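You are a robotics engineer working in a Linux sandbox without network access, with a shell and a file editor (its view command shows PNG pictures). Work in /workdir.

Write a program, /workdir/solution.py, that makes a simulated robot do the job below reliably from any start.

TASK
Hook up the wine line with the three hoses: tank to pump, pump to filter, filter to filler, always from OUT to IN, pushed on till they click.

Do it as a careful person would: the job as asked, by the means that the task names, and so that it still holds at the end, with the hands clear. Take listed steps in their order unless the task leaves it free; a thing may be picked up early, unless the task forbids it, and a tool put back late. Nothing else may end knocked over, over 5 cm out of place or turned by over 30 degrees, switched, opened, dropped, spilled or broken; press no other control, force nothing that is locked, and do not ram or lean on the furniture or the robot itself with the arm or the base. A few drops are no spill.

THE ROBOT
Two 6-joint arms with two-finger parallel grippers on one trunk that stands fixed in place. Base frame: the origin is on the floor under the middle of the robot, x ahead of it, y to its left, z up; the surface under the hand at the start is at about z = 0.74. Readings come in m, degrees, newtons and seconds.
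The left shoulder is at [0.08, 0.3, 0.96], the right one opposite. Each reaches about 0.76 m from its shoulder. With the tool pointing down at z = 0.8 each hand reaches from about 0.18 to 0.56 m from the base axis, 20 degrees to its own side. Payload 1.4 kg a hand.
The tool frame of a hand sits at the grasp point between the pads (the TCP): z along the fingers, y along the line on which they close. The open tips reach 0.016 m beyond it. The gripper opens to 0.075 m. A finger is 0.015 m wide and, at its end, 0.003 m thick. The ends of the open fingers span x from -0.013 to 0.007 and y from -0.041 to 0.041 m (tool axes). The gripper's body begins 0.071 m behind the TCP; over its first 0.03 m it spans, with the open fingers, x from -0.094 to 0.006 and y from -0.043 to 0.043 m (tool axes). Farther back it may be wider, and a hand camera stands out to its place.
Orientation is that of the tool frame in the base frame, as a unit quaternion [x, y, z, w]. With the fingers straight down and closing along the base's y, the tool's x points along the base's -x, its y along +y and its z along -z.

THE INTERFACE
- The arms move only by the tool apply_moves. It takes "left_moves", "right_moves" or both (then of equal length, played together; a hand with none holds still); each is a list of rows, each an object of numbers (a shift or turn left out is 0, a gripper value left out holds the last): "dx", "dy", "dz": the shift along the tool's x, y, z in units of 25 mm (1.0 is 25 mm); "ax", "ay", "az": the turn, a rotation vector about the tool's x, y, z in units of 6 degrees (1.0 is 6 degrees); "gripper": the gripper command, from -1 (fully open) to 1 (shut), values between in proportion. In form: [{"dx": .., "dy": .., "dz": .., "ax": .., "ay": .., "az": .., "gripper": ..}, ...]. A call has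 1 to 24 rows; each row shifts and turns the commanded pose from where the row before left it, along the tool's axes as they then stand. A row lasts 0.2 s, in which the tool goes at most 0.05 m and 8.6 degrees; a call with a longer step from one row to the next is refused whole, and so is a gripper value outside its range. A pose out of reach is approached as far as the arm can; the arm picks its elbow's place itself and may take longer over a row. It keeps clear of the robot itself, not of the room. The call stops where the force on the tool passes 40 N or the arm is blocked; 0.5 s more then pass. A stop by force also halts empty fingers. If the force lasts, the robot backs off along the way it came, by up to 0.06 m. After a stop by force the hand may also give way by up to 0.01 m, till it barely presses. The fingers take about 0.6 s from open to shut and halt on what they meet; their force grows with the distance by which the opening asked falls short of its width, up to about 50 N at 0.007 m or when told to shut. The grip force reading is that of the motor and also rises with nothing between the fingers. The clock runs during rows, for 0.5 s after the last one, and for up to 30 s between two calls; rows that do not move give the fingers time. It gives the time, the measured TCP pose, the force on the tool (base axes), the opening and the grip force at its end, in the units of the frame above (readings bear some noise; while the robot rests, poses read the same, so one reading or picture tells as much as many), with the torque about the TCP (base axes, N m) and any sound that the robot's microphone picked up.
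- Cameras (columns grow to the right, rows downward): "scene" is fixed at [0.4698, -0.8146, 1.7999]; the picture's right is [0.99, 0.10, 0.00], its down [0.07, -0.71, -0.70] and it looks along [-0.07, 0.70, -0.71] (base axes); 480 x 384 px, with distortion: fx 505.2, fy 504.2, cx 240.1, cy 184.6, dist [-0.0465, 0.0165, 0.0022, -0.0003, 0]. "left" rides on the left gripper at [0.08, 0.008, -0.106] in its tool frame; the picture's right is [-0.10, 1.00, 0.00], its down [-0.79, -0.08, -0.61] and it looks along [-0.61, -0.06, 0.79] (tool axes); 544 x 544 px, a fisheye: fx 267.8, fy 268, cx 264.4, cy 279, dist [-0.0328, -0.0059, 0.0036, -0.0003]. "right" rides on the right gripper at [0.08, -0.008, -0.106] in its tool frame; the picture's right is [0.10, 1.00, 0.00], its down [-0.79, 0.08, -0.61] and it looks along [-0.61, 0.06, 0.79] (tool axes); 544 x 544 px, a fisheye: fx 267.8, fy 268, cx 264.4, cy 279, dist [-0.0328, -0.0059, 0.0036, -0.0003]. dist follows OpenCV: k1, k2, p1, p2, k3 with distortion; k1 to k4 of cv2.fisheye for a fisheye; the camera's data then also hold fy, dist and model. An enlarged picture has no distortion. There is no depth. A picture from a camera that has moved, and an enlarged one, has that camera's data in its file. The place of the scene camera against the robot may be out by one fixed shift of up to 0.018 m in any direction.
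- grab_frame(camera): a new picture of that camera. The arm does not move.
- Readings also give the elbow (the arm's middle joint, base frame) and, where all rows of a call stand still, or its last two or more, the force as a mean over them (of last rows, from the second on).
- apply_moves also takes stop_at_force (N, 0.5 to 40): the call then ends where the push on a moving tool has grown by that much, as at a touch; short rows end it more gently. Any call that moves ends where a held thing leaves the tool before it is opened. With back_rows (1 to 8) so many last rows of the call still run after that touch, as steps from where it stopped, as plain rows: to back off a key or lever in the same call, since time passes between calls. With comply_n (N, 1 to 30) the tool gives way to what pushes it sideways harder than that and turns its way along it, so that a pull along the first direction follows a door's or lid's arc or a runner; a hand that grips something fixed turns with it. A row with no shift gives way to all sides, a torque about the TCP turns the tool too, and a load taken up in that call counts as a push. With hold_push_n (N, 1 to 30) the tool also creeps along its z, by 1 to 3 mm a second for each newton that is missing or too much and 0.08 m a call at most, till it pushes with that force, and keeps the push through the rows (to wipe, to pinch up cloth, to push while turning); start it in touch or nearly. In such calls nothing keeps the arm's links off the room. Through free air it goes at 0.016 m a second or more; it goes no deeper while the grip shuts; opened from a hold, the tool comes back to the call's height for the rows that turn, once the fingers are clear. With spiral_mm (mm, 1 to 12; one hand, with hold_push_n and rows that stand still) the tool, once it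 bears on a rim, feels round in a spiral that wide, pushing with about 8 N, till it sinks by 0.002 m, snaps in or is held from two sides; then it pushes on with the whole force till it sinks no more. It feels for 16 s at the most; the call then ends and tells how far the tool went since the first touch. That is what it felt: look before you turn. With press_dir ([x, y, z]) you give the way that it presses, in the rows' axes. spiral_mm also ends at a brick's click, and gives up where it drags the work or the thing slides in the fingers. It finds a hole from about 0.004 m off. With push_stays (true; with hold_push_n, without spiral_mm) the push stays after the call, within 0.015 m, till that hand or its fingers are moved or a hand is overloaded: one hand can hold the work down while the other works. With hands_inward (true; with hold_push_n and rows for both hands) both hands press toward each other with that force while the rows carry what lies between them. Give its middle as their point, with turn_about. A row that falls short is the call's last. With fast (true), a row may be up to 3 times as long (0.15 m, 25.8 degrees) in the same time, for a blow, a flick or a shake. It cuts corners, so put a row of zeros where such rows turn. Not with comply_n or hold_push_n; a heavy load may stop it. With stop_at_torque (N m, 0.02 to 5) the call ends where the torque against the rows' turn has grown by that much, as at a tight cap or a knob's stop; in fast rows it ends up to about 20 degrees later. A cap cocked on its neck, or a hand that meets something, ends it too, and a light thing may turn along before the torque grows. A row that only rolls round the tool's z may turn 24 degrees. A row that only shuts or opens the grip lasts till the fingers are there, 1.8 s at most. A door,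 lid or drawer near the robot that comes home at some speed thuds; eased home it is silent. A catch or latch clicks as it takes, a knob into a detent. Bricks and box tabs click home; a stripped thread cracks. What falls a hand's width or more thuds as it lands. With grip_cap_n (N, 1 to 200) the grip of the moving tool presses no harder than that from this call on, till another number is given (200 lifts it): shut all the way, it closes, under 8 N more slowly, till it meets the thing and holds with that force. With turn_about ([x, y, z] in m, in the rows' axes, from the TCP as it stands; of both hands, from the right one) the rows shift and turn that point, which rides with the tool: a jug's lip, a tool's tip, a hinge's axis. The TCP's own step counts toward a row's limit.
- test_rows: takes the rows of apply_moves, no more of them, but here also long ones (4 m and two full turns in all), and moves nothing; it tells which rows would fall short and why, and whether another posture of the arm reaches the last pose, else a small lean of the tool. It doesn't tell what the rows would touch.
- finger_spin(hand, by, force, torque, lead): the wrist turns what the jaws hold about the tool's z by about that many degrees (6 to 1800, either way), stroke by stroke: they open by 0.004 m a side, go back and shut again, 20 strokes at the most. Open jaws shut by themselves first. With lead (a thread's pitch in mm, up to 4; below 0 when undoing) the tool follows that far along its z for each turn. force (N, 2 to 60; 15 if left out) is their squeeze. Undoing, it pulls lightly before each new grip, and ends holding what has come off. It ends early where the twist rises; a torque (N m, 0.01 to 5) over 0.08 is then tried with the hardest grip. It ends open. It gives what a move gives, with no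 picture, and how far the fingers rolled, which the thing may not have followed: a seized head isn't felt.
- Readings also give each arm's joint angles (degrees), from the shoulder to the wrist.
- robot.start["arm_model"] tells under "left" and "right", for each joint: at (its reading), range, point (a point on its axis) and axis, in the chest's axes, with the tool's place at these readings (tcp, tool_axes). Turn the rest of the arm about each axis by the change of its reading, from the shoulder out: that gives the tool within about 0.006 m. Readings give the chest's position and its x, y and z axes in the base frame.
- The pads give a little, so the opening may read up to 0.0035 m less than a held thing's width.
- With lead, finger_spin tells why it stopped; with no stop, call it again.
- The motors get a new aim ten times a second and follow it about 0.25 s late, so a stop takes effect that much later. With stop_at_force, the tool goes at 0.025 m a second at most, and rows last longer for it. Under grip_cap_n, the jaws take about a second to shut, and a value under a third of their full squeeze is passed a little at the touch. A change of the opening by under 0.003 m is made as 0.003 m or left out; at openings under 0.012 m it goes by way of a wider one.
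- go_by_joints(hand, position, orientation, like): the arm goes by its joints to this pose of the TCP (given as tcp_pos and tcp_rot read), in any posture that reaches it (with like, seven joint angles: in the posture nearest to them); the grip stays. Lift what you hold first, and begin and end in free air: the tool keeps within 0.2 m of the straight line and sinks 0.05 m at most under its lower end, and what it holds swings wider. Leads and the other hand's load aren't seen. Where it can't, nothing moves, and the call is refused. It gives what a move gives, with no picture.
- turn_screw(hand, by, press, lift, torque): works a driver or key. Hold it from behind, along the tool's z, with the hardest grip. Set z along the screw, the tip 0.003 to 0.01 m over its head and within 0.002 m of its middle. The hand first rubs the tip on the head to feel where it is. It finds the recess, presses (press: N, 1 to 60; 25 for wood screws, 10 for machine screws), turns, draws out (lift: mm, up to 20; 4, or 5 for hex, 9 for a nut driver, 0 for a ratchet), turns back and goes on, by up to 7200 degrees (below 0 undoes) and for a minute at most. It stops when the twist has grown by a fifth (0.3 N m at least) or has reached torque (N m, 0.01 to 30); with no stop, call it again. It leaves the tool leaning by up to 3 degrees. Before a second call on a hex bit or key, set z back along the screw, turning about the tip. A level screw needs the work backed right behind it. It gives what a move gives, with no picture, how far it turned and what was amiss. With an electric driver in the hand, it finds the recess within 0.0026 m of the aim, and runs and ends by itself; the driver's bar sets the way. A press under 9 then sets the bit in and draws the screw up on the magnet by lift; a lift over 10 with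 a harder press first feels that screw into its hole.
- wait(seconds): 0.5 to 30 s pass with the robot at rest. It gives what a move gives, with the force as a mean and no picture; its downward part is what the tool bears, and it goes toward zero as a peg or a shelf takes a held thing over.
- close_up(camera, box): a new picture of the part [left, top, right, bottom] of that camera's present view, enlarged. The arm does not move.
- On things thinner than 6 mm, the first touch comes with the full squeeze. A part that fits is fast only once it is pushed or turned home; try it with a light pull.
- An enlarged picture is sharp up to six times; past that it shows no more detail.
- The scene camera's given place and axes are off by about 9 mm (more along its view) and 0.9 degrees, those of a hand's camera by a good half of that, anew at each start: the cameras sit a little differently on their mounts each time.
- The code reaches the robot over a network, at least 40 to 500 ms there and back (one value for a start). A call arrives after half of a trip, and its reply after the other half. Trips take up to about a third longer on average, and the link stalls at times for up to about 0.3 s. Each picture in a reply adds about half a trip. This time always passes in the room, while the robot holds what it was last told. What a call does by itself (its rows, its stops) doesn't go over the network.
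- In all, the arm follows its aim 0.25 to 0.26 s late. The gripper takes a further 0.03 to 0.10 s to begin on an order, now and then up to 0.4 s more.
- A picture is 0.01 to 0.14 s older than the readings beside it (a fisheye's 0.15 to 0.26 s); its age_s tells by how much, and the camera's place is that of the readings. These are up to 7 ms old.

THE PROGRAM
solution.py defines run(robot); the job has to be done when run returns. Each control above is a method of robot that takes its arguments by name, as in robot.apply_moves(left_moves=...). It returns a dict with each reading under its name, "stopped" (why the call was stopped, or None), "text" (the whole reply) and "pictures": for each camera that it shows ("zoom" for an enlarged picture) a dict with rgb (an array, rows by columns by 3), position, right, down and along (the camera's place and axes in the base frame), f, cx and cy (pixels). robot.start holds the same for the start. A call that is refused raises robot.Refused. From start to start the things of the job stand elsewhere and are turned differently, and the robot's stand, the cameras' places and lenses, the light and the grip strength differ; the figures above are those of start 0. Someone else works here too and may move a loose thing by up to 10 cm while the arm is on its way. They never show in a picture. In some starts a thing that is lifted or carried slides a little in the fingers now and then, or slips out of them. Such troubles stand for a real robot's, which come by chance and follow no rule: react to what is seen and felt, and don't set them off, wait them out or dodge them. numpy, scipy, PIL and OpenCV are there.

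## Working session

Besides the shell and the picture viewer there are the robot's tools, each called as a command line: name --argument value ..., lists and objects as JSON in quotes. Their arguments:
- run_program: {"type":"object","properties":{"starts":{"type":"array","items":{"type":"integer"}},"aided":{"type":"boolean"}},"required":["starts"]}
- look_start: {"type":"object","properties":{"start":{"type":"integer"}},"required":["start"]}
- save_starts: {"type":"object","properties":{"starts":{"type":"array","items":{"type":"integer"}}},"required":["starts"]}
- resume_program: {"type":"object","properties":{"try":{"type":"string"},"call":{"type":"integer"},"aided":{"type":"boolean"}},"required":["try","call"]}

Start 0 reads:
clock: 0.0
left_tcp_pos: [0.3967, 0.2992, 0.8884]
left_tcp_rot: [0.002, 1.0, -0.003, -0.004]
left_ft_force: [-1.3, 0.3, 0.0]
left_moment: [0.01, -0.02, 0.0]
left_grip_width: 0.0749
left_finger_force: 0.1
left_joint angles: [0.0, 26.9, 0.0, 92.4, 61.2, 89.6, -0.3]
left_elbow: [0.1989, 0.3002, 1.196]
right_tcp_pos: [0.3992, -0.3017, 0.8845]
right_tcp_rot: [-0.002, 1.0, -0.003, 0.002]
right_ft_force: [0.1, 0.0, -0.7]
right_moment: [-0.02, -0.01, 0.01]
right_grip_width: 0.0749
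right_finger_force: 0.2
right_joint angles: [-0.1, 27.0, 0.0, 92.9, 59.8, 90.3, -0.3]
right_elbow: [0.2, -0.3, 1.195]
chest position: [-0.0001, 0.0001, 0.9598]
chest axes: [[1.0, 0.0, 0.0], [0.0, 1.0, 0.0], [0.0, 0.0, 1.0]]
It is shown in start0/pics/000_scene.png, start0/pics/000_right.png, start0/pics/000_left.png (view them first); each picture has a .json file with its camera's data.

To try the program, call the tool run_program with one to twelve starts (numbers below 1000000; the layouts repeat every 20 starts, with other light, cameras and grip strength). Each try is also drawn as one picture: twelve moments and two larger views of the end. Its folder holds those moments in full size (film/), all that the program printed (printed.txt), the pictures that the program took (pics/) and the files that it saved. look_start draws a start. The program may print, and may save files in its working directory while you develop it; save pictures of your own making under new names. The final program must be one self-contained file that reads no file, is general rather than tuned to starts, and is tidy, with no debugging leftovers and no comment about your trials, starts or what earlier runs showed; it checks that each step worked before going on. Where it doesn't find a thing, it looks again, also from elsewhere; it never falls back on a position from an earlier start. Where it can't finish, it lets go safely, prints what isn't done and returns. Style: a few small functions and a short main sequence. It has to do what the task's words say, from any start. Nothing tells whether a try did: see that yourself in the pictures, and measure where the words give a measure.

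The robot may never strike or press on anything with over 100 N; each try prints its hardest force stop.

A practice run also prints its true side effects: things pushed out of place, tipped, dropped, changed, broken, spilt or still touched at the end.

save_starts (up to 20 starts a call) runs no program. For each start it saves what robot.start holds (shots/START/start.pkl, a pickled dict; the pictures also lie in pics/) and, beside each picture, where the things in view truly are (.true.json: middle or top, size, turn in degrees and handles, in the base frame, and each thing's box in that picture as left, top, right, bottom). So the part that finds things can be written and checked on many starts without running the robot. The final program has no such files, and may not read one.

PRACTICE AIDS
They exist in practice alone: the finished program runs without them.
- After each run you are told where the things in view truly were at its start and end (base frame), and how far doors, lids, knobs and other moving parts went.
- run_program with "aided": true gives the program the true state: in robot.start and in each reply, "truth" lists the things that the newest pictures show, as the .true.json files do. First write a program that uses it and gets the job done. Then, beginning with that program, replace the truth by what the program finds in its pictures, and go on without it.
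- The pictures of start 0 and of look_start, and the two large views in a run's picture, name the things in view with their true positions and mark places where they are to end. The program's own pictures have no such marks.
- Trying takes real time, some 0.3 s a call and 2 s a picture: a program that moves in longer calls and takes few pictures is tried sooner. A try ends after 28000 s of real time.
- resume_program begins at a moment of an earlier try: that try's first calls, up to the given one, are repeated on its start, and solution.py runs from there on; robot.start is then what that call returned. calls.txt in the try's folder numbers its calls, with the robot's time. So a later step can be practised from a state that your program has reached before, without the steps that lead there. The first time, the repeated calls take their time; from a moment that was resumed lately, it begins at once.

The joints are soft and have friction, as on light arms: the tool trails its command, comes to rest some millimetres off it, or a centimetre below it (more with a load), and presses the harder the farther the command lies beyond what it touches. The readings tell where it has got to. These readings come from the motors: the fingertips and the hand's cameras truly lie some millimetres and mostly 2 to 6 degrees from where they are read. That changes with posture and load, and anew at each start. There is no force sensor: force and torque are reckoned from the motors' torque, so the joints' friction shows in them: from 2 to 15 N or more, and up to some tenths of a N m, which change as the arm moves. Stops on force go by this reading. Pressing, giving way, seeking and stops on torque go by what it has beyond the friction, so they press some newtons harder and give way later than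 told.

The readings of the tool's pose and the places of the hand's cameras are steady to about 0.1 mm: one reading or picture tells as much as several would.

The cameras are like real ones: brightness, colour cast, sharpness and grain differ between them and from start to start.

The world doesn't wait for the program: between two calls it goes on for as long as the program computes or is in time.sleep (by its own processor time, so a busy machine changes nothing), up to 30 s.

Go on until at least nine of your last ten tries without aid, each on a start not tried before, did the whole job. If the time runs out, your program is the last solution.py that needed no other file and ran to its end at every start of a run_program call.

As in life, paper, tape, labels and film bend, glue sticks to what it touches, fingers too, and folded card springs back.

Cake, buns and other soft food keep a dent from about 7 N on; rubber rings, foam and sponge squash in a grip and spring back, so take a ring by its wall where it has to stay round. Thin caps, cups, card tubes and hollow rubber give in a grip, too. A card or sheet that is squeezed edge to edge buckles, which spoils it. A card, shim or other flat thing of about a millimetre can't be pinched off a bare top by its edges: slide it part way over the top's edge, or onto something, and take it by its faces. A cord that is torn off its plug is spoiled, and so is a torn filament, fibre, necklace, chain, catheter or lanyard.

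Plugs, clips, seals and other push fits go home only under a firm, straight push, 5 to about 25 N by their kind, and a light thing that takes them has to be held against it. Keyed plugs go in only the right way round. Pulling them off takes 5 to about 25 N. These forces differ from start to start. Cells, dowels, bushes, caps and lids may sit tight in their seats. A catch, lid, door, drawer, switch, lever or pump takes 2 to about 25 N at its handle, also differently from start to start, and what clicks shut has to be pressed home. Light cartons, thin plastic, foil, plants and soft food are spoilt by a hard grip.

```bash
cd /workdir; ls -laR . | head -50; nproc; free -g; python3 -V; python3 -c "import cv2, numpy, scipy; print(cv2.__version__, numpy.__version__, scipy.__version__)"; pip list 2>/dev/null
```

```text
.:
total 16
drwxr-xr-x  4 agent agent 4096 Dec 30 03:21 .
drwxr-xr-x 22 root  root  4096 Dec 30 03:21 ..
drwxr-xr-x  2 agent agent 4096 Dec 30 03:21 pics
drwxr-xr-x  3 agent agent 4096 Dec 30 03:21 start0

./pics:
total 8
drwxr-xr-x 2 agent agent 4096 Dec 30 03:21 .
drwxr-xr-x 4 agent agent 4096 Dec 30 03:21 ..

./start0:
total 12
drwxr-xr-x 3 agent agent 4096 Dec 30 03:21 .
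drwxr-xr-x 4 agent agent 4096 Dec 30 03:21 ..
drwxr-xr-x 2 agent agent 4096 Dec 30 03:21 pics

./start0/pics:
total 1032
drwxr-xr-x 2 agent agent   4096 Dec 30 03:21 .
drwxr-xr-x 3 agent agent   4096 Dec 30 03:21 ..
-rw-r--r-- 1 agent agent    276 Jan  1  1970 000_left.json
-rw-r--r-- 1 agent agent 380945 Jan  1  1970 000_left.png
-rw-r--r-- 1 agent agent    275 Jan  1  1970 000_right.json
-rw-r--r-- 1 agent agent 348760 Jan  1  1970 000_right.png
-rw-r--r-- 1 agent agent    275 Jan  1  1970 000_scene.json
-rw-r--r-- 1 agent agent 298649 Jan  1  1970 000_scene.png
2
               total        used        free      shared  buff/cache   available
Mem:               3           0           3           0           0           3
Swap:              0           0           0
Python 3.13.15
4.12.0 2.3.5 1.16.1
```

View /workdir/start0/pics/000_scene.png

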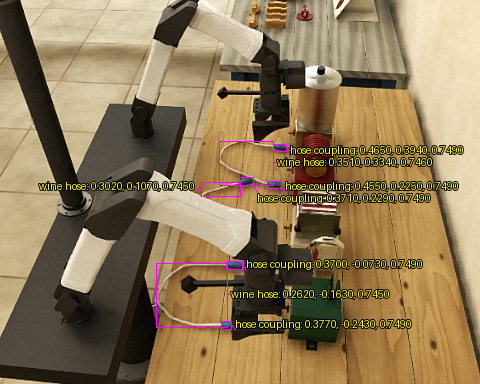

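View /workdir/start0/pics/000_left.png

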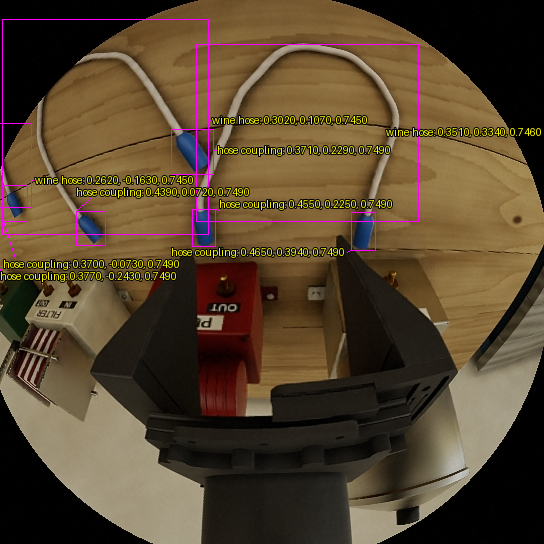

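View /workdir/start0/pics/000_right.png

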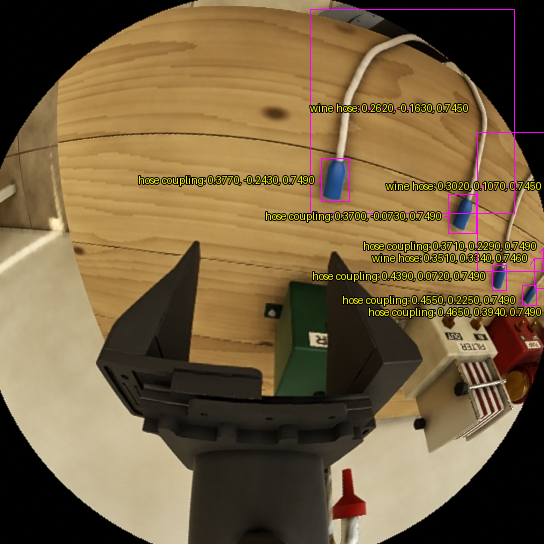

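save_starts --starts '[0,1,2,3,4,5,6,7,8,9,10,11,12,13,14,15,16,17,18,19]'

```text
shots/0: start.pkl, pics/000_scene.true.json, pics/000_right.true.json, pics/000_left.true.json
shots/1: start.pkl, pics/000_scene.true.json, pics/000_right.true.json, pics/000_left.true.json
shots/2: start.pkl, pics/000_scene.true.json, pics/000_right.true.json, pics/000_left.true.json
shots/3: start.pkl, pics/000_scene.true.json, pics/000_right.true.json, pics/000_left.true.json
shots/4: start.pkl, pics/000_scene.true.json, pics/000_right.true.json, pics/000_left.true.json
shots/5: start.pkl, pics/000_scene.true.json, pics/000_right.true.json, pics/000_left.true.json
shots/6: start.pkl, pics/000_scene.true.json, pics/000_right.true.json, pics/000_left.true.json
shots/7: start.pkl, pics/000_scene.true.json, pics/000_right.true.json, pics/000_left.true.json
shots/8: start.pkl, pics/000_scene.true.json, pics/000_right.true.json, pics/000_left.true.json
shots/9: start.pkl, pics/000_scene.true.json, pics/000_right.true.json, pics/000_left.true.json
shots/10: start.pkl, pics/000_scene.true.json, pics/000_right.true.json, pics/000_left.true.json
shots/11: start.pkl, pics/000_scene.true.json, pics/000_right.true.json, pics/000_left.true.json
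shots/12: start.pkl, pics/000_scene.true.json, pics/000_right.true.json, pics/000_left.true.json
shots/13: start.pkl, pics/000_scene.true.json, pics/000_right.true.json, pics/000_left.true.json
shots/14: start.pkl, pics/000_scene.true.json, pics/000_right.true.json, pics/000_left.true.json
shots/15: start.pkl, pics/000_scene.true.json, pics/000_right.true.json, pics/000_left.true.json
shots/16: start.pkl, pics/000_scene.true.json, pics/000_right.true.json, pics/000_left.true.json
shots/17: start.pkl, pics/000_scene.true.json, pics/000_right.true.json, pics/000_left.true.json
shots/18: start.pkl, pics/000_scene.true.json, pics/000_right.true.json, pics/000_left.true.json
shots/19: start.pkl, pics/000_scene.true.json, pics/000_right.true.json, pics/000_left.true.json
```

```bash
cd /workdir; cat start0/pics/*.json
```

```text
{"position": [0.3179, 0.3088, 0.9946], "right": [0.102, 0.9948, -0.0063], "down": [0.7905, -0.0772, 0.6076], "along": [0.6038, -0.067, -0.7942], "f": 267.8, "cx": 264.4, "cy": 279.0, "fy": 268.0, "dist": [-0.0328, -0.0059, 0.0036, -0.0003], "model": "fisheye", "age_s": 0.226}{"position": [0.3193, -0.3094, 0.9911], "right": [-0.1002, 0.995, -0.0042], "down": [0.7841, 0.0817, 0.6151], "along": [0.6124, 0.0583, -0.7884], "f": 267.8, "cx": 264.4, "cy": 279.0, "fy": 268.0, "dist": [-0.0328, -0.0059, 0.0036, -0.0003], "model": "fisheye", "age_s": 0.2}{"position": [0.4698, -0.8146, 1.7999], "right": [0.9949, 0.101, 0.0], "down": [0.0722, -0.7114, -0.6991], "along": [-0.0706, 0.6955, -0.715], "f": 505.2, "cx": 240.1, "cy": 184.6, "fy": 504.2, "dist": [-0.0465, 0.0165, 0.0022, -0.0003, 0], "model": "radial", "age_s": 0.045}
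```

```bash
cd /workdir; ls -R shots/0; cat shots/0/pics/000_scene.true.json; echo; python3 -c "
import pickle
d=pickle.load(open('shots/0/start.pkl','rb'))
for k,v in d.items():
    if k=='pictures':
        for c,p in v.items(): print(c,{a:(b if a!='rgb' else b.shape) for a,b in p.items()})
    else: print(k,':',v)
"
```

```text
shots/0:
pics
start.pkl

shots/0/pics:
000_left.json
000_left.png
000_left.true.json
000_right.json
000_right.png
000_right.true.json
000_scene.json
000_scene.png
000_scene.true.json
{"time_s": 0.0, "things": [{"name": "wine hose", "centre": [0.351, 0.334, 0.746], "corners": [[0.31, 0.399, 0.743], [0.287, 0.314, 0.744], [0.437, 0.226, 0.749], [0.447, 0.395, 0.749]], "top_z": 0.749, "box": [219, 141, 273, 185]}, {"name": "hose coupling", "centre": [0.465, 0.394, 0.749], "size": [0.018, 0.018, 0.038], "yaw": -94.0, "tilt": 90, "foot_top_z": [0.74, 0.758], "box": [273, 144, 286, 151]}, {"name": "hose coupling", "centre": [0.455, 0.225, 0.749], "size": [0.018, 0.018, 0.038], "yaw": -94.0, "tilt": 90, "foot_top_z": [0.74, 0.758], "box": [267, 181, 281, 188]}, {"name": "wine hose", "centre": [0.302, 0.107, 0.745], "corners": [[0.355, 0.222, 0.749], [0.242, 0.142, 0.744], [0.295, 0.035, 0.743], [0.422, 0.065, 0.749]], "top_z": 0.749, "box": [201, 182, 240, 196]}, {"name": "hose coupling", "centre": [0.371, 0.229, 0.749], "size": [0.018, 0.018, 0.038], "yaw": -67.0, "tilt": 90, "foot_top_z": [0.74, 0.758], "box": [239, 177, 253, 185]}, {"name": "hose coupling", "centre": [0.439, 0.072, 0.749], "size": [0.018, 0.018, 0.038], "yaw": -67.0, "tilt": 90, "foot_top_z": [0.74, 0.758]}, {"name": "wine hose", "centre": [0.262, -0.163, 0.745], "corners": [[0.352, -0.074, 0.749], [0.218, -0.108, 0.744], [0.23, -0.227, 0.744], [0.359, -0.244, 0.749]], "top_z": 0.749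, "box": [156, 263, 227, 327]}, {"name": "hose coupling", "centre": [0.37, -0.073, 0.749], "size": [0.018, 0.018, 0.038], "yaw": -87.0, "tilt": 90, "foot_top_z": [0.74, 0.758], "box": [226, 261, 242, 269]}, {"name": "hose coupling", "centre": [0.377, -0.243, 0.749], "size": [0.018, 0.018, 0.038], "yaw": -87.0, "tilt": 90, "foot_top_z": [0.74, 0.758], "box": [221, 321, 231, 329]}]}
stopped : None
text : clock: 0.0
left_tcp_pos: [0.3967, 0.2992, 0.8884]
left_tcp_rot: [0.002, 1.0, -0.003, -0.004]
left_ft_force: [-1.3, 0.3, 0.0]
left_moment: [0.01, -0.02, 0.0]
left_grip_width: 0.0749
left_finger_force: 0.1
left_joint angles: [0.0, 26.9, 0.0, 92.4, 61.2, 89.6, -0.3]
left_elbow: [0.1989, 0.3002, 1.196]
right_tcp_pos: [0.3992, -0.3017, 0.8845]
right_tcp_rot: [-0.002, 1.0, -0.003, 0.002]
right_ft_force: [0.1, 0.0, -0.7]
right_moment: [-0.02, -0.01, 0.01]
right_grip_width: 0.0749
right_finger_force: 0.2
right_joint angles: [-0.1, 27.0, 0.0, 92.9, 59.8, 90.3, -0.3]
right_elbow: [0.2, -0.3, 1.195]
chest position: [-0.0001, 0.0001, 0.9598]
chest axes: [[1.0, 0.0, 0.0], [0.0, 1.0, 0.0], [0.0, 0.0, 1.0]]
clock : 0.0
left_tcp_pos : [0.3967, 0.2992, 0.8884]
left_tcp_rot : [0.002, 1.0, -0.003, -0.004]
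left_ft_force : [-1.3, 0.3, 0.0]
left_moment : [0.01, -0.02, 0.0]
left_grip_width : 0.0749
left_finger_force : 0.1
left_joint angles : [0.0, 26.9, 0.0, 92.4, 61.2, 89.6, -0.3]
left_elbow : [0.1989, 0.3002, 1.196]
right_tcp_pos : [0.3992, -0.3017, 0.8845]
right_tcp_rot : [-0.002, 1.0, -0.003, 0.002]
right_ft_force : [0.1, 0.0, -0.7]
right_moment : [-0.02, -0.01, 0.01]
right_grip_width : 0.0749
right_finger_force : 0.2
right_joint angles : [-0.1, 27.0, 0.0, 92.9, 59.8, 90.3, -0.3]
right_elbow : [0.2, -0.3, 1.195]
chest position : [-0.0001, 0.0001, 0.9598]
chest axes : [[1.0, 0.0, 0.0], [0.0, 1.0, 0.0], [0.0, 0.0, 1.0]]
scene {'position': array([ 0.4698, -0.8146,  1.7999]), 'right': array([0.9949, 0.101 , 0.    ]), 'down': array([ 0.0722, -0.7114, -0.6991]), 'along': array([-0.0706,  0.6955, -0.715 ]), 'f': 505.2, 'cx': 240.1, 'cy': 184.6, 'fy': 504.2, 'dist': array([-0.0465,  0.0165,  0.0022, -0.0003,  0.    ]), 'model': 'radial', 'age_s': 0.045, 'rgb': (384, 480, 3)}
right {'position': array([ 0.3193, -0.3094,  0.9911]), 'right': array([-0.1002,  0.995 , -0.0042]), 'down': array([0.7841, 0.0817, 0.6151]), 'along': array([ 0.6124,  0.0583, -0.7884]), 'f': 267.8, 'cx': 264.4, 'cy': 279.0, 'fy': 268.0, 'dist': array([-0.0328, -0.0059,  0.0036, -0.0003]), 'model': 'fisheye', 'age_s': 0.2, 'rgb': (544, 544, 3)}
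left {'position': array([0.3179, 0.3088, 0.9946]), 'right': array([ 0.102 ,  0.9948, -0.0063]), 'down': array([ 0.7905, -0.0772,  0.6076]), 'along': array([ 0.6038, -0.067 , -0.7942]), 'f': 267.8, 'cx': 264.4, 'cy': 279.0, 'fy': 268.0, 'dist': array([-0.0328, -0.0059,  0.0036, -0.0003]), 'model': 'fisheye', 'age_s': 0.226, 'rgb': (544, 544, 3)}
arm_model : {'left': {'at': [-0.04, 26.87, 0.0, 92.35, 61.15, 89.59, -0.28], 'range': [[-148.0, 173.0], [-88.0, 118.0], [0.0, 0.0], [2.0, 175.0], [-88.0, 88.0], [2.0, 178.0], [-118.0, 118.0]], 'point': [[0.06, 0.3, -0.0409], [0.08, 0.3, 0.0], [0.08, 0.3, 0.0], [0.1993, 0.3001, 0.2355], [0.4424, 0.3003, 0.1683], [0.4814, 0.3003, 0.094], [0.4417, 0.3, 0.059]], 'axis': [[0.0, 0.0, -1.0], [-0.0007, 1.0, 0.0], [0.0, 0.0, 0.0], [-0.0007, 1.0, 0.0], [-0.0007, 1.0, 0.0], [1.0, 0.0007, -0.0065], [0.0065, 0.0071, 1.0]], 'slides': [False, False, False, False, False, False, False], 'tcp': [0.3969, 0.2993, -0.0717], 'tool_axes': [[-1.0, 0.0041, 0.0064], [0.0041, 1.0, -0.0072], [-0.0065, -0.0071, -1.0]]}, 'right': {'at': [-0.09, 27.04, 0.0, 92.87, 59.84, 90.29, -0.28], 'range': [[-148.0, 173.0], [-88.0, 118.0], [0.0, 0.0], [2.0, 175.0], [-88.0, 88.0], [2.0, 178.0], [-118.0, 118.0]], 'point': [[0.06, -0.3, -0.0409], [0.08, -0.3, 0.0], [0.08, -0.3, 0.0], [0.2, -0.3002, 0.2351], [0.4423, -0.3006, 0.1649], [0.4821, -0.3006, 0.0911], [0.4428, -0.3008, 0.0556]], 'axis': [[0.0, 0.0, 1.0], [0.0015, 1.0, 0.0], [0.0, 0.0, 0.0], [0.0015, 1.0, 0.0], [0.0015, 1.0, 0.0], [-1.0, 0.0015, -0.0042], [0.0042, -0.0051, -1.0]], 'slides': [False, False, False, False, False, False, False], 'tcp': [0.3993, -0.3016, -0.0755], 'tool_axes': [[-1.0, -0.0034, -0.0042], [-0.0034, 1.0, -0.0051], [0.0042, -0.0051, -1.0]]}}
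```

```bash
cd /workdir; mkdir -p view; python3 -c "
import pickle,numpy as np,cv2
for g in range(0,20,10):
  ims=[]
  for s in range(g,g+10):
    d=pickle.load(open(f'shots/{s}/start.pkl','rb'))
    im=d['pictures']['scene']['rgb'][:, 100:420].copy()
    cv2.putText(im,str(s),(5,25),0,0.9,(255,0,0),2)
    ims.append(im)
  M=np.vstack([np.hstack(ims[:5]),np.hstack(ims[5:])])
  cv2.imwrite(f'view/scenes{g}.png',M[:,:,::-1])
"
```

```text
(no output)
```

View /workdir/view/scenes0.png

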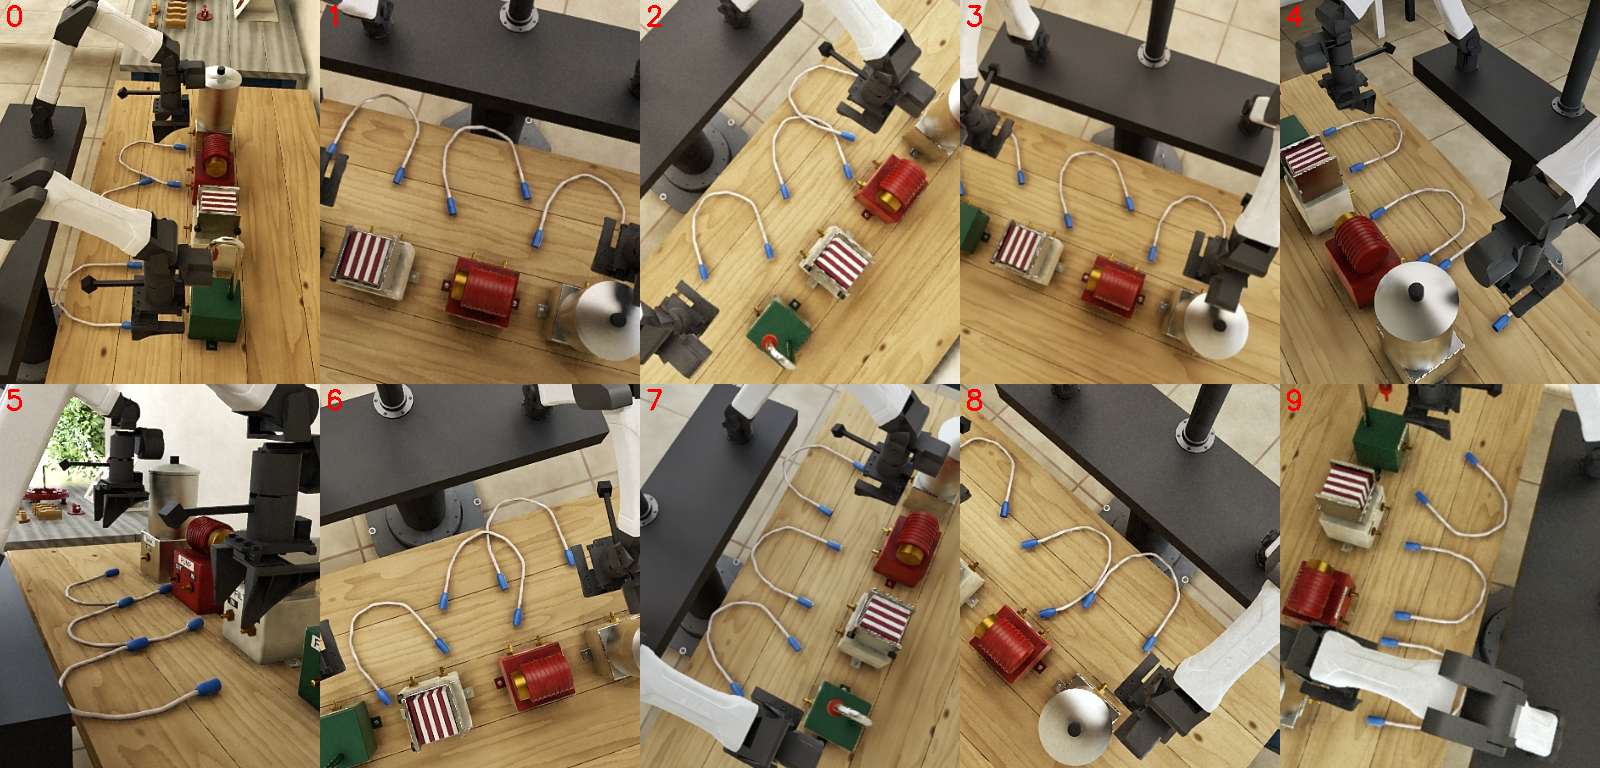

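View /workdir/view/scenes10.png

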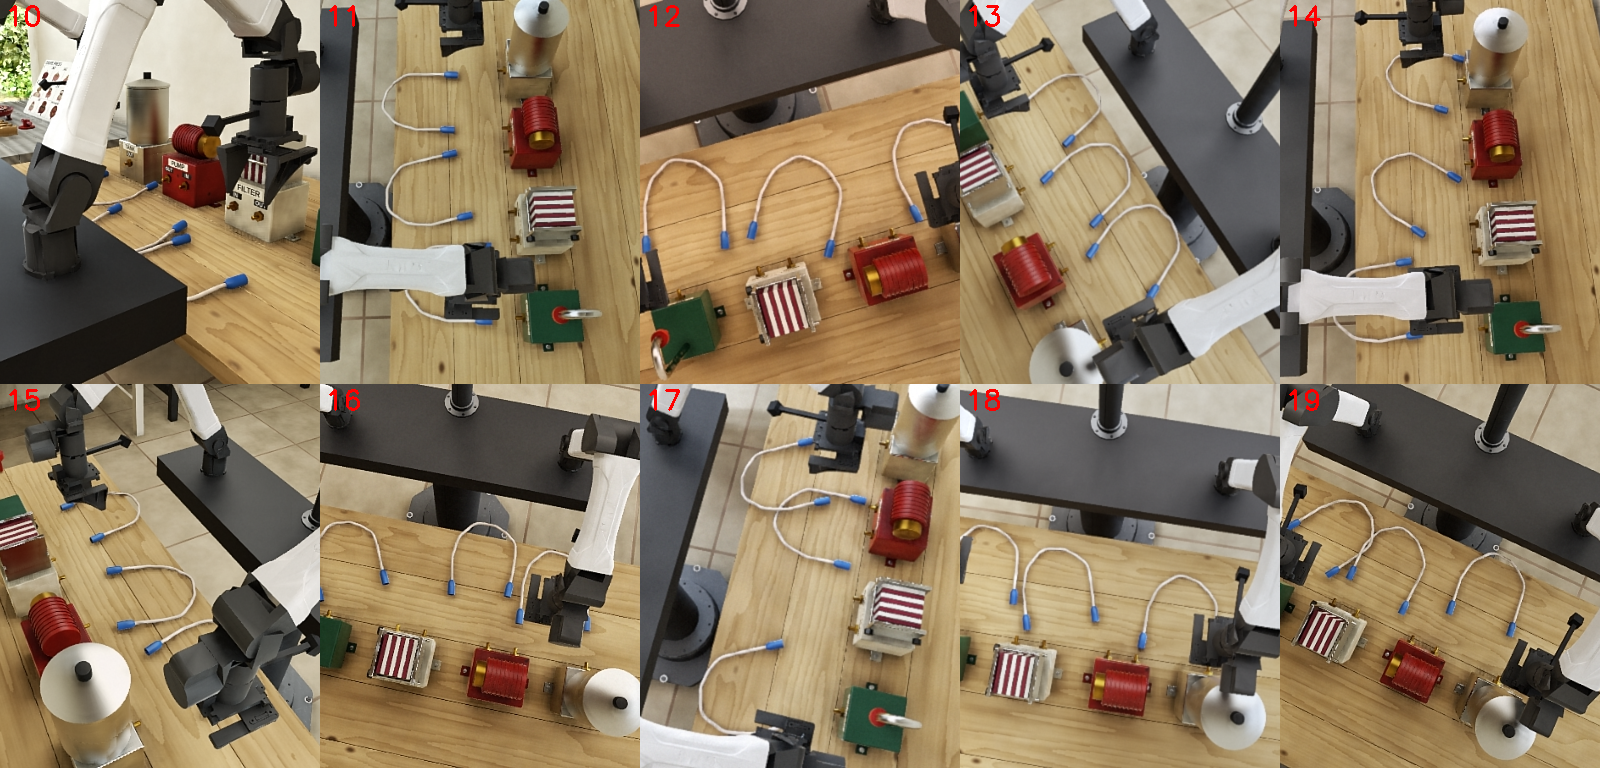

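```bash
cd /workdir; python3 -c "
import pickle,numpy as np,cv2
for g in range(0,20,4):
  ims=[]
  for s in range(g,g+4):
    d=pickle.load(open(f'shots/{s}/start.pkl','rb'))
    im=np.vstack([d['pictures']['left']['rgb'][::-1,::-1][100:,40:-40],d['pictures']['right']['rgb'][::-1,::-1][100:,40:-40]]).copy()
    cv2.putText(im,str(s),(5,25),0,0.9,(255,0,0),2)
    ims.append(im)
  M=np.hstack(ims)
  cv2.imwrite(f'view/hands{g}.png',M[:,:,::-1])
import json
for s in range(20):
    d=pickle.load(open(f'shots/{s}/start.pkl','rb'))
    th={}
    for c in ['scene','left','right']:
        for t in json.load(open(f'shots/{s}/pics/000_{c}.true.json'))['things']:
            th[(t['name'],tuple(t['centre']))]=t
    print(s,d['left_tcp_pos'],d['right_tcp_pos'],d['chest position'],d['pictures']['scene']['position'], set(k[0] for k in th))
    print('   ',[(t['centre'],t['yaw']) for t in th.values() if t['name']=='hose coupling'])
"
```

```text
0 [0.3967, 0.2992, 0.8884] [0.3992, -0.3017, 0.8845] [-0.0001, 0.0001, 0.9598] [ 0.4698 -0.8146  1.7999] {'hose coupling', 'wine hose'}
    [([0.465, 0.394, 0.749], -94.0), ([0.455, 0.225, 0.749], -94.0), ([0.371, 0.229, 0.749], -67.0), ([0.439, 0.072, 0.749], -67.0), ([0.37, -0.073, 0.749], -87.0), ([0.377, -0.243, 0.749], -87.0)]
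1 [0.4, 0.3011, 0.8852] [0.4001, -0.2994, 0.8844] [0.0001, -0.0001, 0.96] [0.6237 0.0329 1.7817] {'hose coupling', 'wine hose'}
    [([0.433, 0.326, 0.749], -95.0), ([0.418, 0.157, 0.749], -95.0), ([0.319, 0.109, 0.749], -64.0), ([0.395, -0.043, 0.749], -64.0), ([0.355, -0.176, 0.749], -96.0), ([0.338, -0.344, 0.749], -96.0)]
2 [0.3993, 0.3, 0.8904] [0.3986, -0.2992, 0.8854] [0.0001, 0.0003, 0.96] [ 0.4742 -0.0596  1.8183] {'hose coupling', 'wine hose'}
    [([0.39, 0.426, 0.749], -68.0), ([0.45, 0.27, 0.75], -70.0), ([0.508, 0.197, 0.749], -123.0), ([0.416, 0.054, 0.749], -122.0), ([0.481, -0.086, 0.749], -123.0), ([0.389, -0.229, 0.749], -123.0)]
3 [0.3997, 0.2997, 0.8851] [0.3084, -0.2992, 0.8841] [-0.0001, -0.0001, 0.9601] [0.6061 0.114  1.7969] {'hose coupling', 'wine hose'}
    [([0.432, 0.348, 0.749], -85.0), ([0.446, 0.178, 0.749], -85.0), ([0.342, 0.077, 0.749], -53.0), ([0.444, -0.059, 0.749], -53.0), ([0.38, -0.227, 0.749], -58.0), ([0.469, -0.372, 0.749], -58.0)]
4 [0.4002, 0.2995, 0.8853] [0.3999, -0.3007, 0.8845] [0.0, -0.0001, 0.9601] [0.7412 0.4779 1.5625] {'hose coupling', 'wine hose'}
    [([0.448, 0.313, 0.749], -83.0), ([0.468, 0.145, 0.749], -83.0), ([0.497, 0.107, 0.749], -84.0), ([0.514, -0.063, 0.749], -84.0), ([0.483, -0.224, 0.749], -91.0), ([0.48, -0.394, 0.749], -91.0)]
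5 [0.4003, 0.3009, 0.8854] [0.3996, -0.3002, 0.8848] [-0.0001, 0.0001, 0.9599] [ 0.07   -0.81    1.1064] {'hose coupling', 'wine hose'}
    [([0.425, 0.299, 0.749], -63.0), ([0.501, 0.147, 0.749], -63.0), ([0.389, 0.093, 0.749], -60.0), ([0.474, -0.055, 0.749], -60.0), ([0.345, -0.101, 0.749], -74.0), ([0.392, -0.265, 0.749], -74.0)]
6 [0.4002, 0.3014, 0.8854] [0.3996, -0.3008, 0.8847] [-0.0001, 0.0001, 0.9599] [ 0.4808 -0.0199  1.7995] {'hose coupling', 'wine hose'}
    [([0.392, 0.286, 0.749], -88.0), ([0.398, 0.117, 0.749], -88.0), ([0.487, 0.125, 0.749], -117.0), ([0.402, -0.024, 0.749], -117.0), ([0.497, -0.058, 0.749], -66.0), ([0.565, -0.214, 0.749], -66.0)]
7 [0.3998, 0.301, 0.885] [0.4001, -0.2996, 0.8844] [-0.0, -0.0002, 0.96] [ 0.4754 -0.2502  1.7647] {'hose coupling', 'wine hose'}
    [([0.362, 0.419, 0.749], -100.0), ([0.333, 0.252, 0.749], -100.0), ([0.395, 0.17, 0.749], -90.0), ([0.394, 0.0, 0.749], -90.0), ([0.415, -0.103, 0.749], -115.0), ([0.344, -0.257, 0.749], -115.0)]
8 [0.399, 0.3011, 0.8858] [0.3996, -0.2993, 0.8844] [0.0003, -0.0001, 0.9601] [0.4678 0.1668 1.7857] {'hose coupling', 'wine hose'}
    [([0.358, 0.235, 0.749], -83.0), ([0.379, 0.066, 0.749], -83.0), ([0.463, 0.017, 0.749], -122.0), ([0.374, -0.128, 0.749], -122.0), ([0.354, -0.234, 0.749], -55.0), ([0.452, -0.373, 0.749], -55.0)]
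9 [0.4002, 0.301, 0.8844] [0.4005, -0.2987, 0.8842] [0.0001, 0.0001, 0.9599] [0.2694 0.3162 1.7693] {'hose coupling', 'wine hose'}
    [([0.369, 0.373, 0.749], -82.0), ([0.394, 0.205, 0.749], -82.0), ([0.385, 0.139, 0.749], -81.0), ([0.412, -0.029, 0.749], -81.0), ([0.429, -0.157, 0.749], -122.0), ([0.339, -0.301, 0.749], -122.0)]
10 [0.3999, 0.3008, 0.8856] [0.3976, -0.3011, 0.8846] [-0.0001, -0.0001, 0.9601] [-0.1184 -0.7625  1.1458] {'hose coupling', 'wine hose'}
    [([0.455, 0.282, 0.749], -71.0), ([0.509, 0.121, 0.749], -71.0), ([0.349, 0.042, 0.749], -71.0), ([0.407, -0.118, 0.749], -71.0), ([0.371, -0.167, 0.749], -95.0), ([0.347, -0.334, 0.749], -98.0)]
11 [0.3995, 0.2989, 0.8852] [0.3994, -0.299, 0.8845] [0.0, 0.0001, 0.9601] [ 0.4215 -0.3623  1.7387] {'hose coupling', 'wine hose'}
    [([0.415, 0.287, 0.749], -95.0), ([0.401, 0.117, 0.749], -95.0), ([0.404, 0.048, 0.749], -79.0), ([0.437, -0.119, 0.749], -79.0), ([0.48, -0.193, 0.749], -93.0), ([0.472, -0.363, 0.749], -93.0)]
12 [0.3999, 0.2993, 0.8861] [0.3995, -0.2999, 0.8848] [-0.0001, 0.0001, 0.9598] [3.9210e-01 4.0000e-04 1.8574e+00] {'hose coupling', 'wine hose'}
    [([0.45, 0.434, 0.749], -81.0), ([0.477, 0.267, 0.749], -81.0), ([0.498, 0.067, 0.749], -119.0), ([0.415, -0.081, 0.749], -119.0), ([0.418, -0.145, 0.749], -103.0), ([0.381, -0.311, 0.749], -103.0)]
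13 [0.397, 0.3012, 0.886] [0.3996, -0.301, 0.8844] [0.0001, 0.0, 0.96] [0.5035 0.2541 1.736 ] {'hose coupling', 'wine hose'}
    [([0.343, 0.235, 0.749], -64.0), ([0.417, 0.082, 0.749], -64.0), ([0.373, 0.023, 0.749], -72.0), ([0.426, -0.139, 0.749], -72.0), ([0.33, -0.202, 0.749], -71.0), ([0.386, -0.362, 0.749], -71.0)]
14 [0.399, 0.3012, 0.8854] [0.399, -0.2988, 0.8846] [0.0001, -0.0, 0.9602] [ 0.4118 -0.3446  1.8044] {'hose coupling', 'wine hose'}
    [([0.554, 0.367, 0.749], -111.0), ([0.493, 0.208, 0.749], -111.0), ([0.515, 0.013, 0.749], -126.0), ([0.416, -0.125, 0.749], -126.0), ([0.378, -0.2, 0.749], -84.0), ([0.396, -0.367, 0.749], -84.0)]
15 [0.3996, 0.2998, 0.8856] [0.3996, -0.3013, 0.8845] [0.0001, -0.0001, 0.9599] [0.6774 0.5249 1.5283] {'hose coupling', 'wine hose'}
    [([0.4, 0.235, 0.749], -79.0), ([0.433, 0.068, 0.749], -79.0), ([0.46, -0.012, 0.749], -105.0), ([0.415, -0.176, 0.749], -105.0), ([0.407, -0.307, 0.749], -81.0), ([0.432, -0.475, 0.749], -81.0)]
16 [0.3996, 0.2988, 0.886] [0.3998, -0.3005, 0.8844] [-0.0001, -0.0, 0.96] [0.6128 0.1086 1.8084] {'hose coupling', 'wine hose'}
    [([0.44, 0.42, 0.749], -85.0), ([0.456, 0.251, 0.749], -88.0), ([0.394, 0.212, 0.749], -93.0), ([0.417, 0.066, 0.749], -81.0), ([0.425, -0.108, 0.749], -64.0), ([0.501, -0.261, 0.749], -64.0)]
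17 [0.3993, 0.2996, 0.8853] [0.3998, -0.2998, 0.8847] [0.0, 0.0001, 0.96] [ 0.4416 -0.2224  1.7858] {'hose coupling', 'wine hose'}
    [([0.36, 0.41, 0.749], -64.0), ([0.431, 0.257, 0.75], -65.0), ([0.515, 0.281, 0.749], -94.0), ([0.505, 0.111, 0.749], -93.0), ([0.393, -0.102, 0.749], -66.0), ([0.461, -0.257, 0.749], -66.0)]
18 [0.397, 0.2994, 0.8857] [0.3078, -0.3014, 0.8842] [0.0001, 0.0001, 0.96] [0.4693 0.0399 1.8231] {'hose coupling', 'wine hose'}
    [([0.464, 0.331, 0.749], -93.0), ([0.454, 0.161, 0.749], -93.0), ([0.408, 0.035, 0.749], -74.0), ([0.454, -0.129, 0.749], -74.0), ([0.397, -0.172, 0.749], -84.0), ([0.414, -0.341, 0.749], -84.0)]
19 [0.4, 0.3007, 0.8853] [0.3994, -0.2991, 0.8846] [-0.0, 0.0001, 0.9601] [ 4.5790e-01 -5.0000e-04  1.8085e+00] {'hose coupling', 'wine hose'}
    [([0.367, 0.261, 0.749], -85.0), ([0.382, 0.091, 0.749], -85.0), ([0.435, -0.021, 0.749], -91.0), ([0.41, -0.188, 0.751], -89.0), ([0.429, -0.234, 0.749], -121.0), ([0.358, -0.39, 0.749], -122.0)]
```

View /workdir/view/hands0.png

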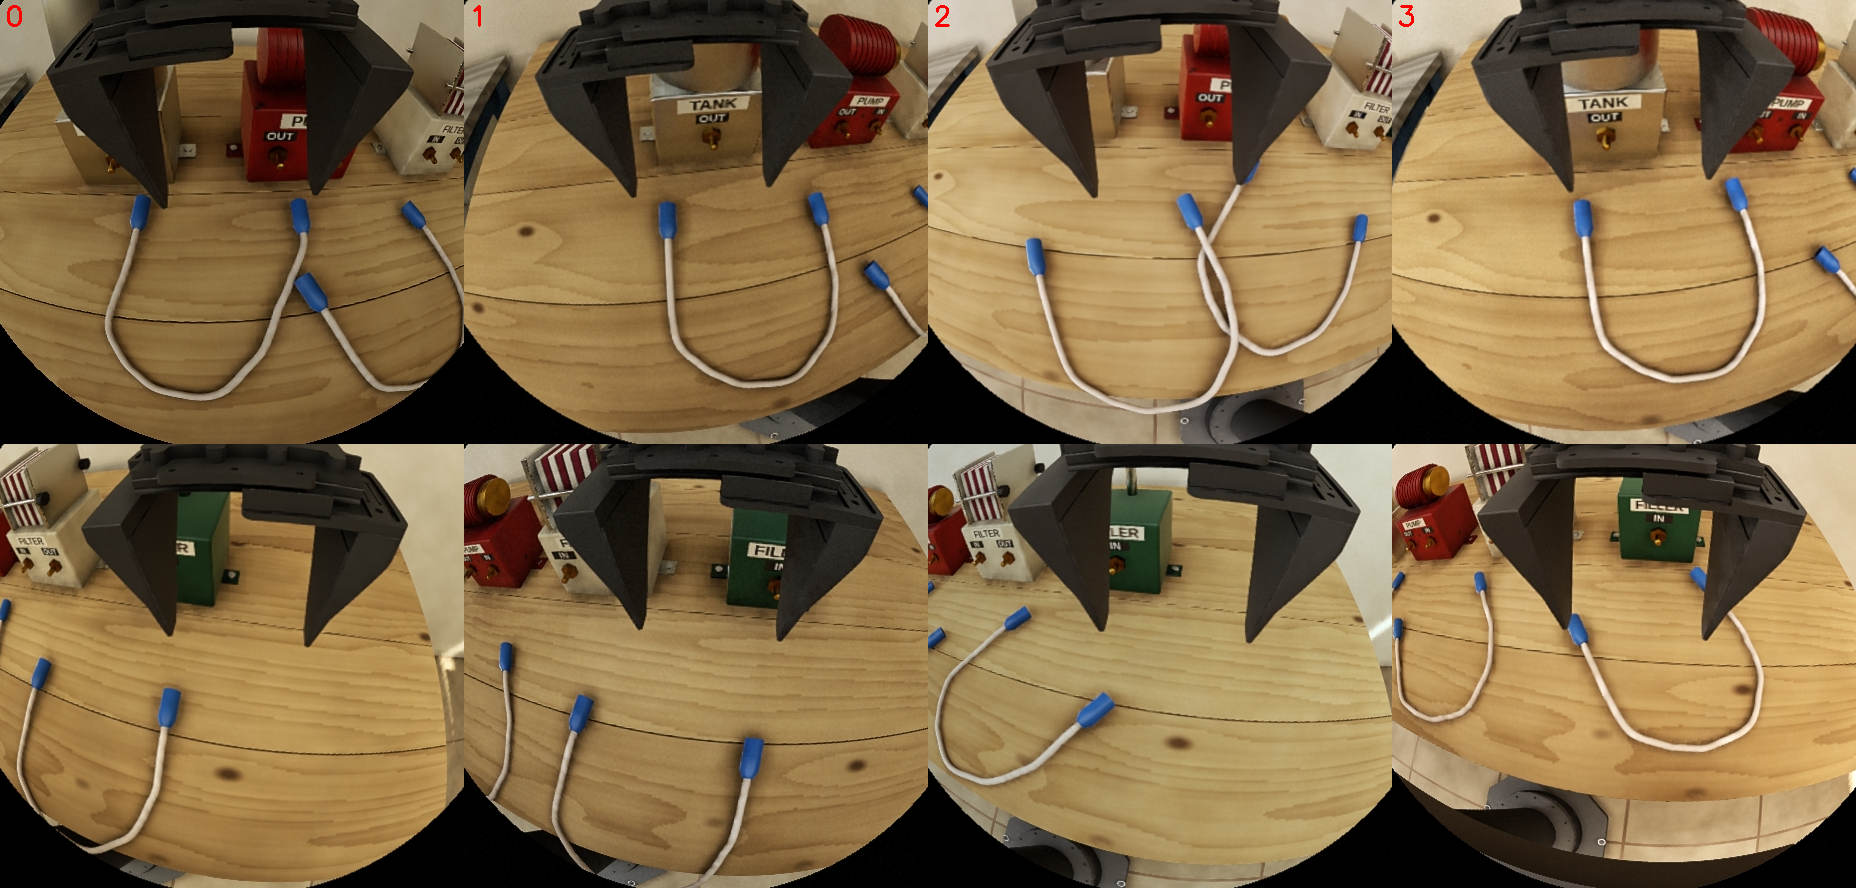

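```bash
cd /workdir; python3 -c "
import pickle,numpy as np,cv2
for g in (4,12):
  ims=[]
  for s in range(g,g+8):
    d=pickle.load(open(f'shots/{s}/start.pkl','rb'))
    im=np.hstack([d['pictures']['left']['rgb'][::-1,::-1][100:330,100:],d['pictures']['right']['rgb'][::-1,::-1][100:330,:-100]]).copy()
    cv2.putText(im,str(s),(5,25),0,0.9,(255,0,0),2)
    ims.append(im)
  M=np.hstack([np.vstack(ims[:4]),np.vstack(ims[4:])])
  cv2.imwrite(f'view/hands{g}.png',M[:,:,::-1])
"
```

```text
(no output)
```

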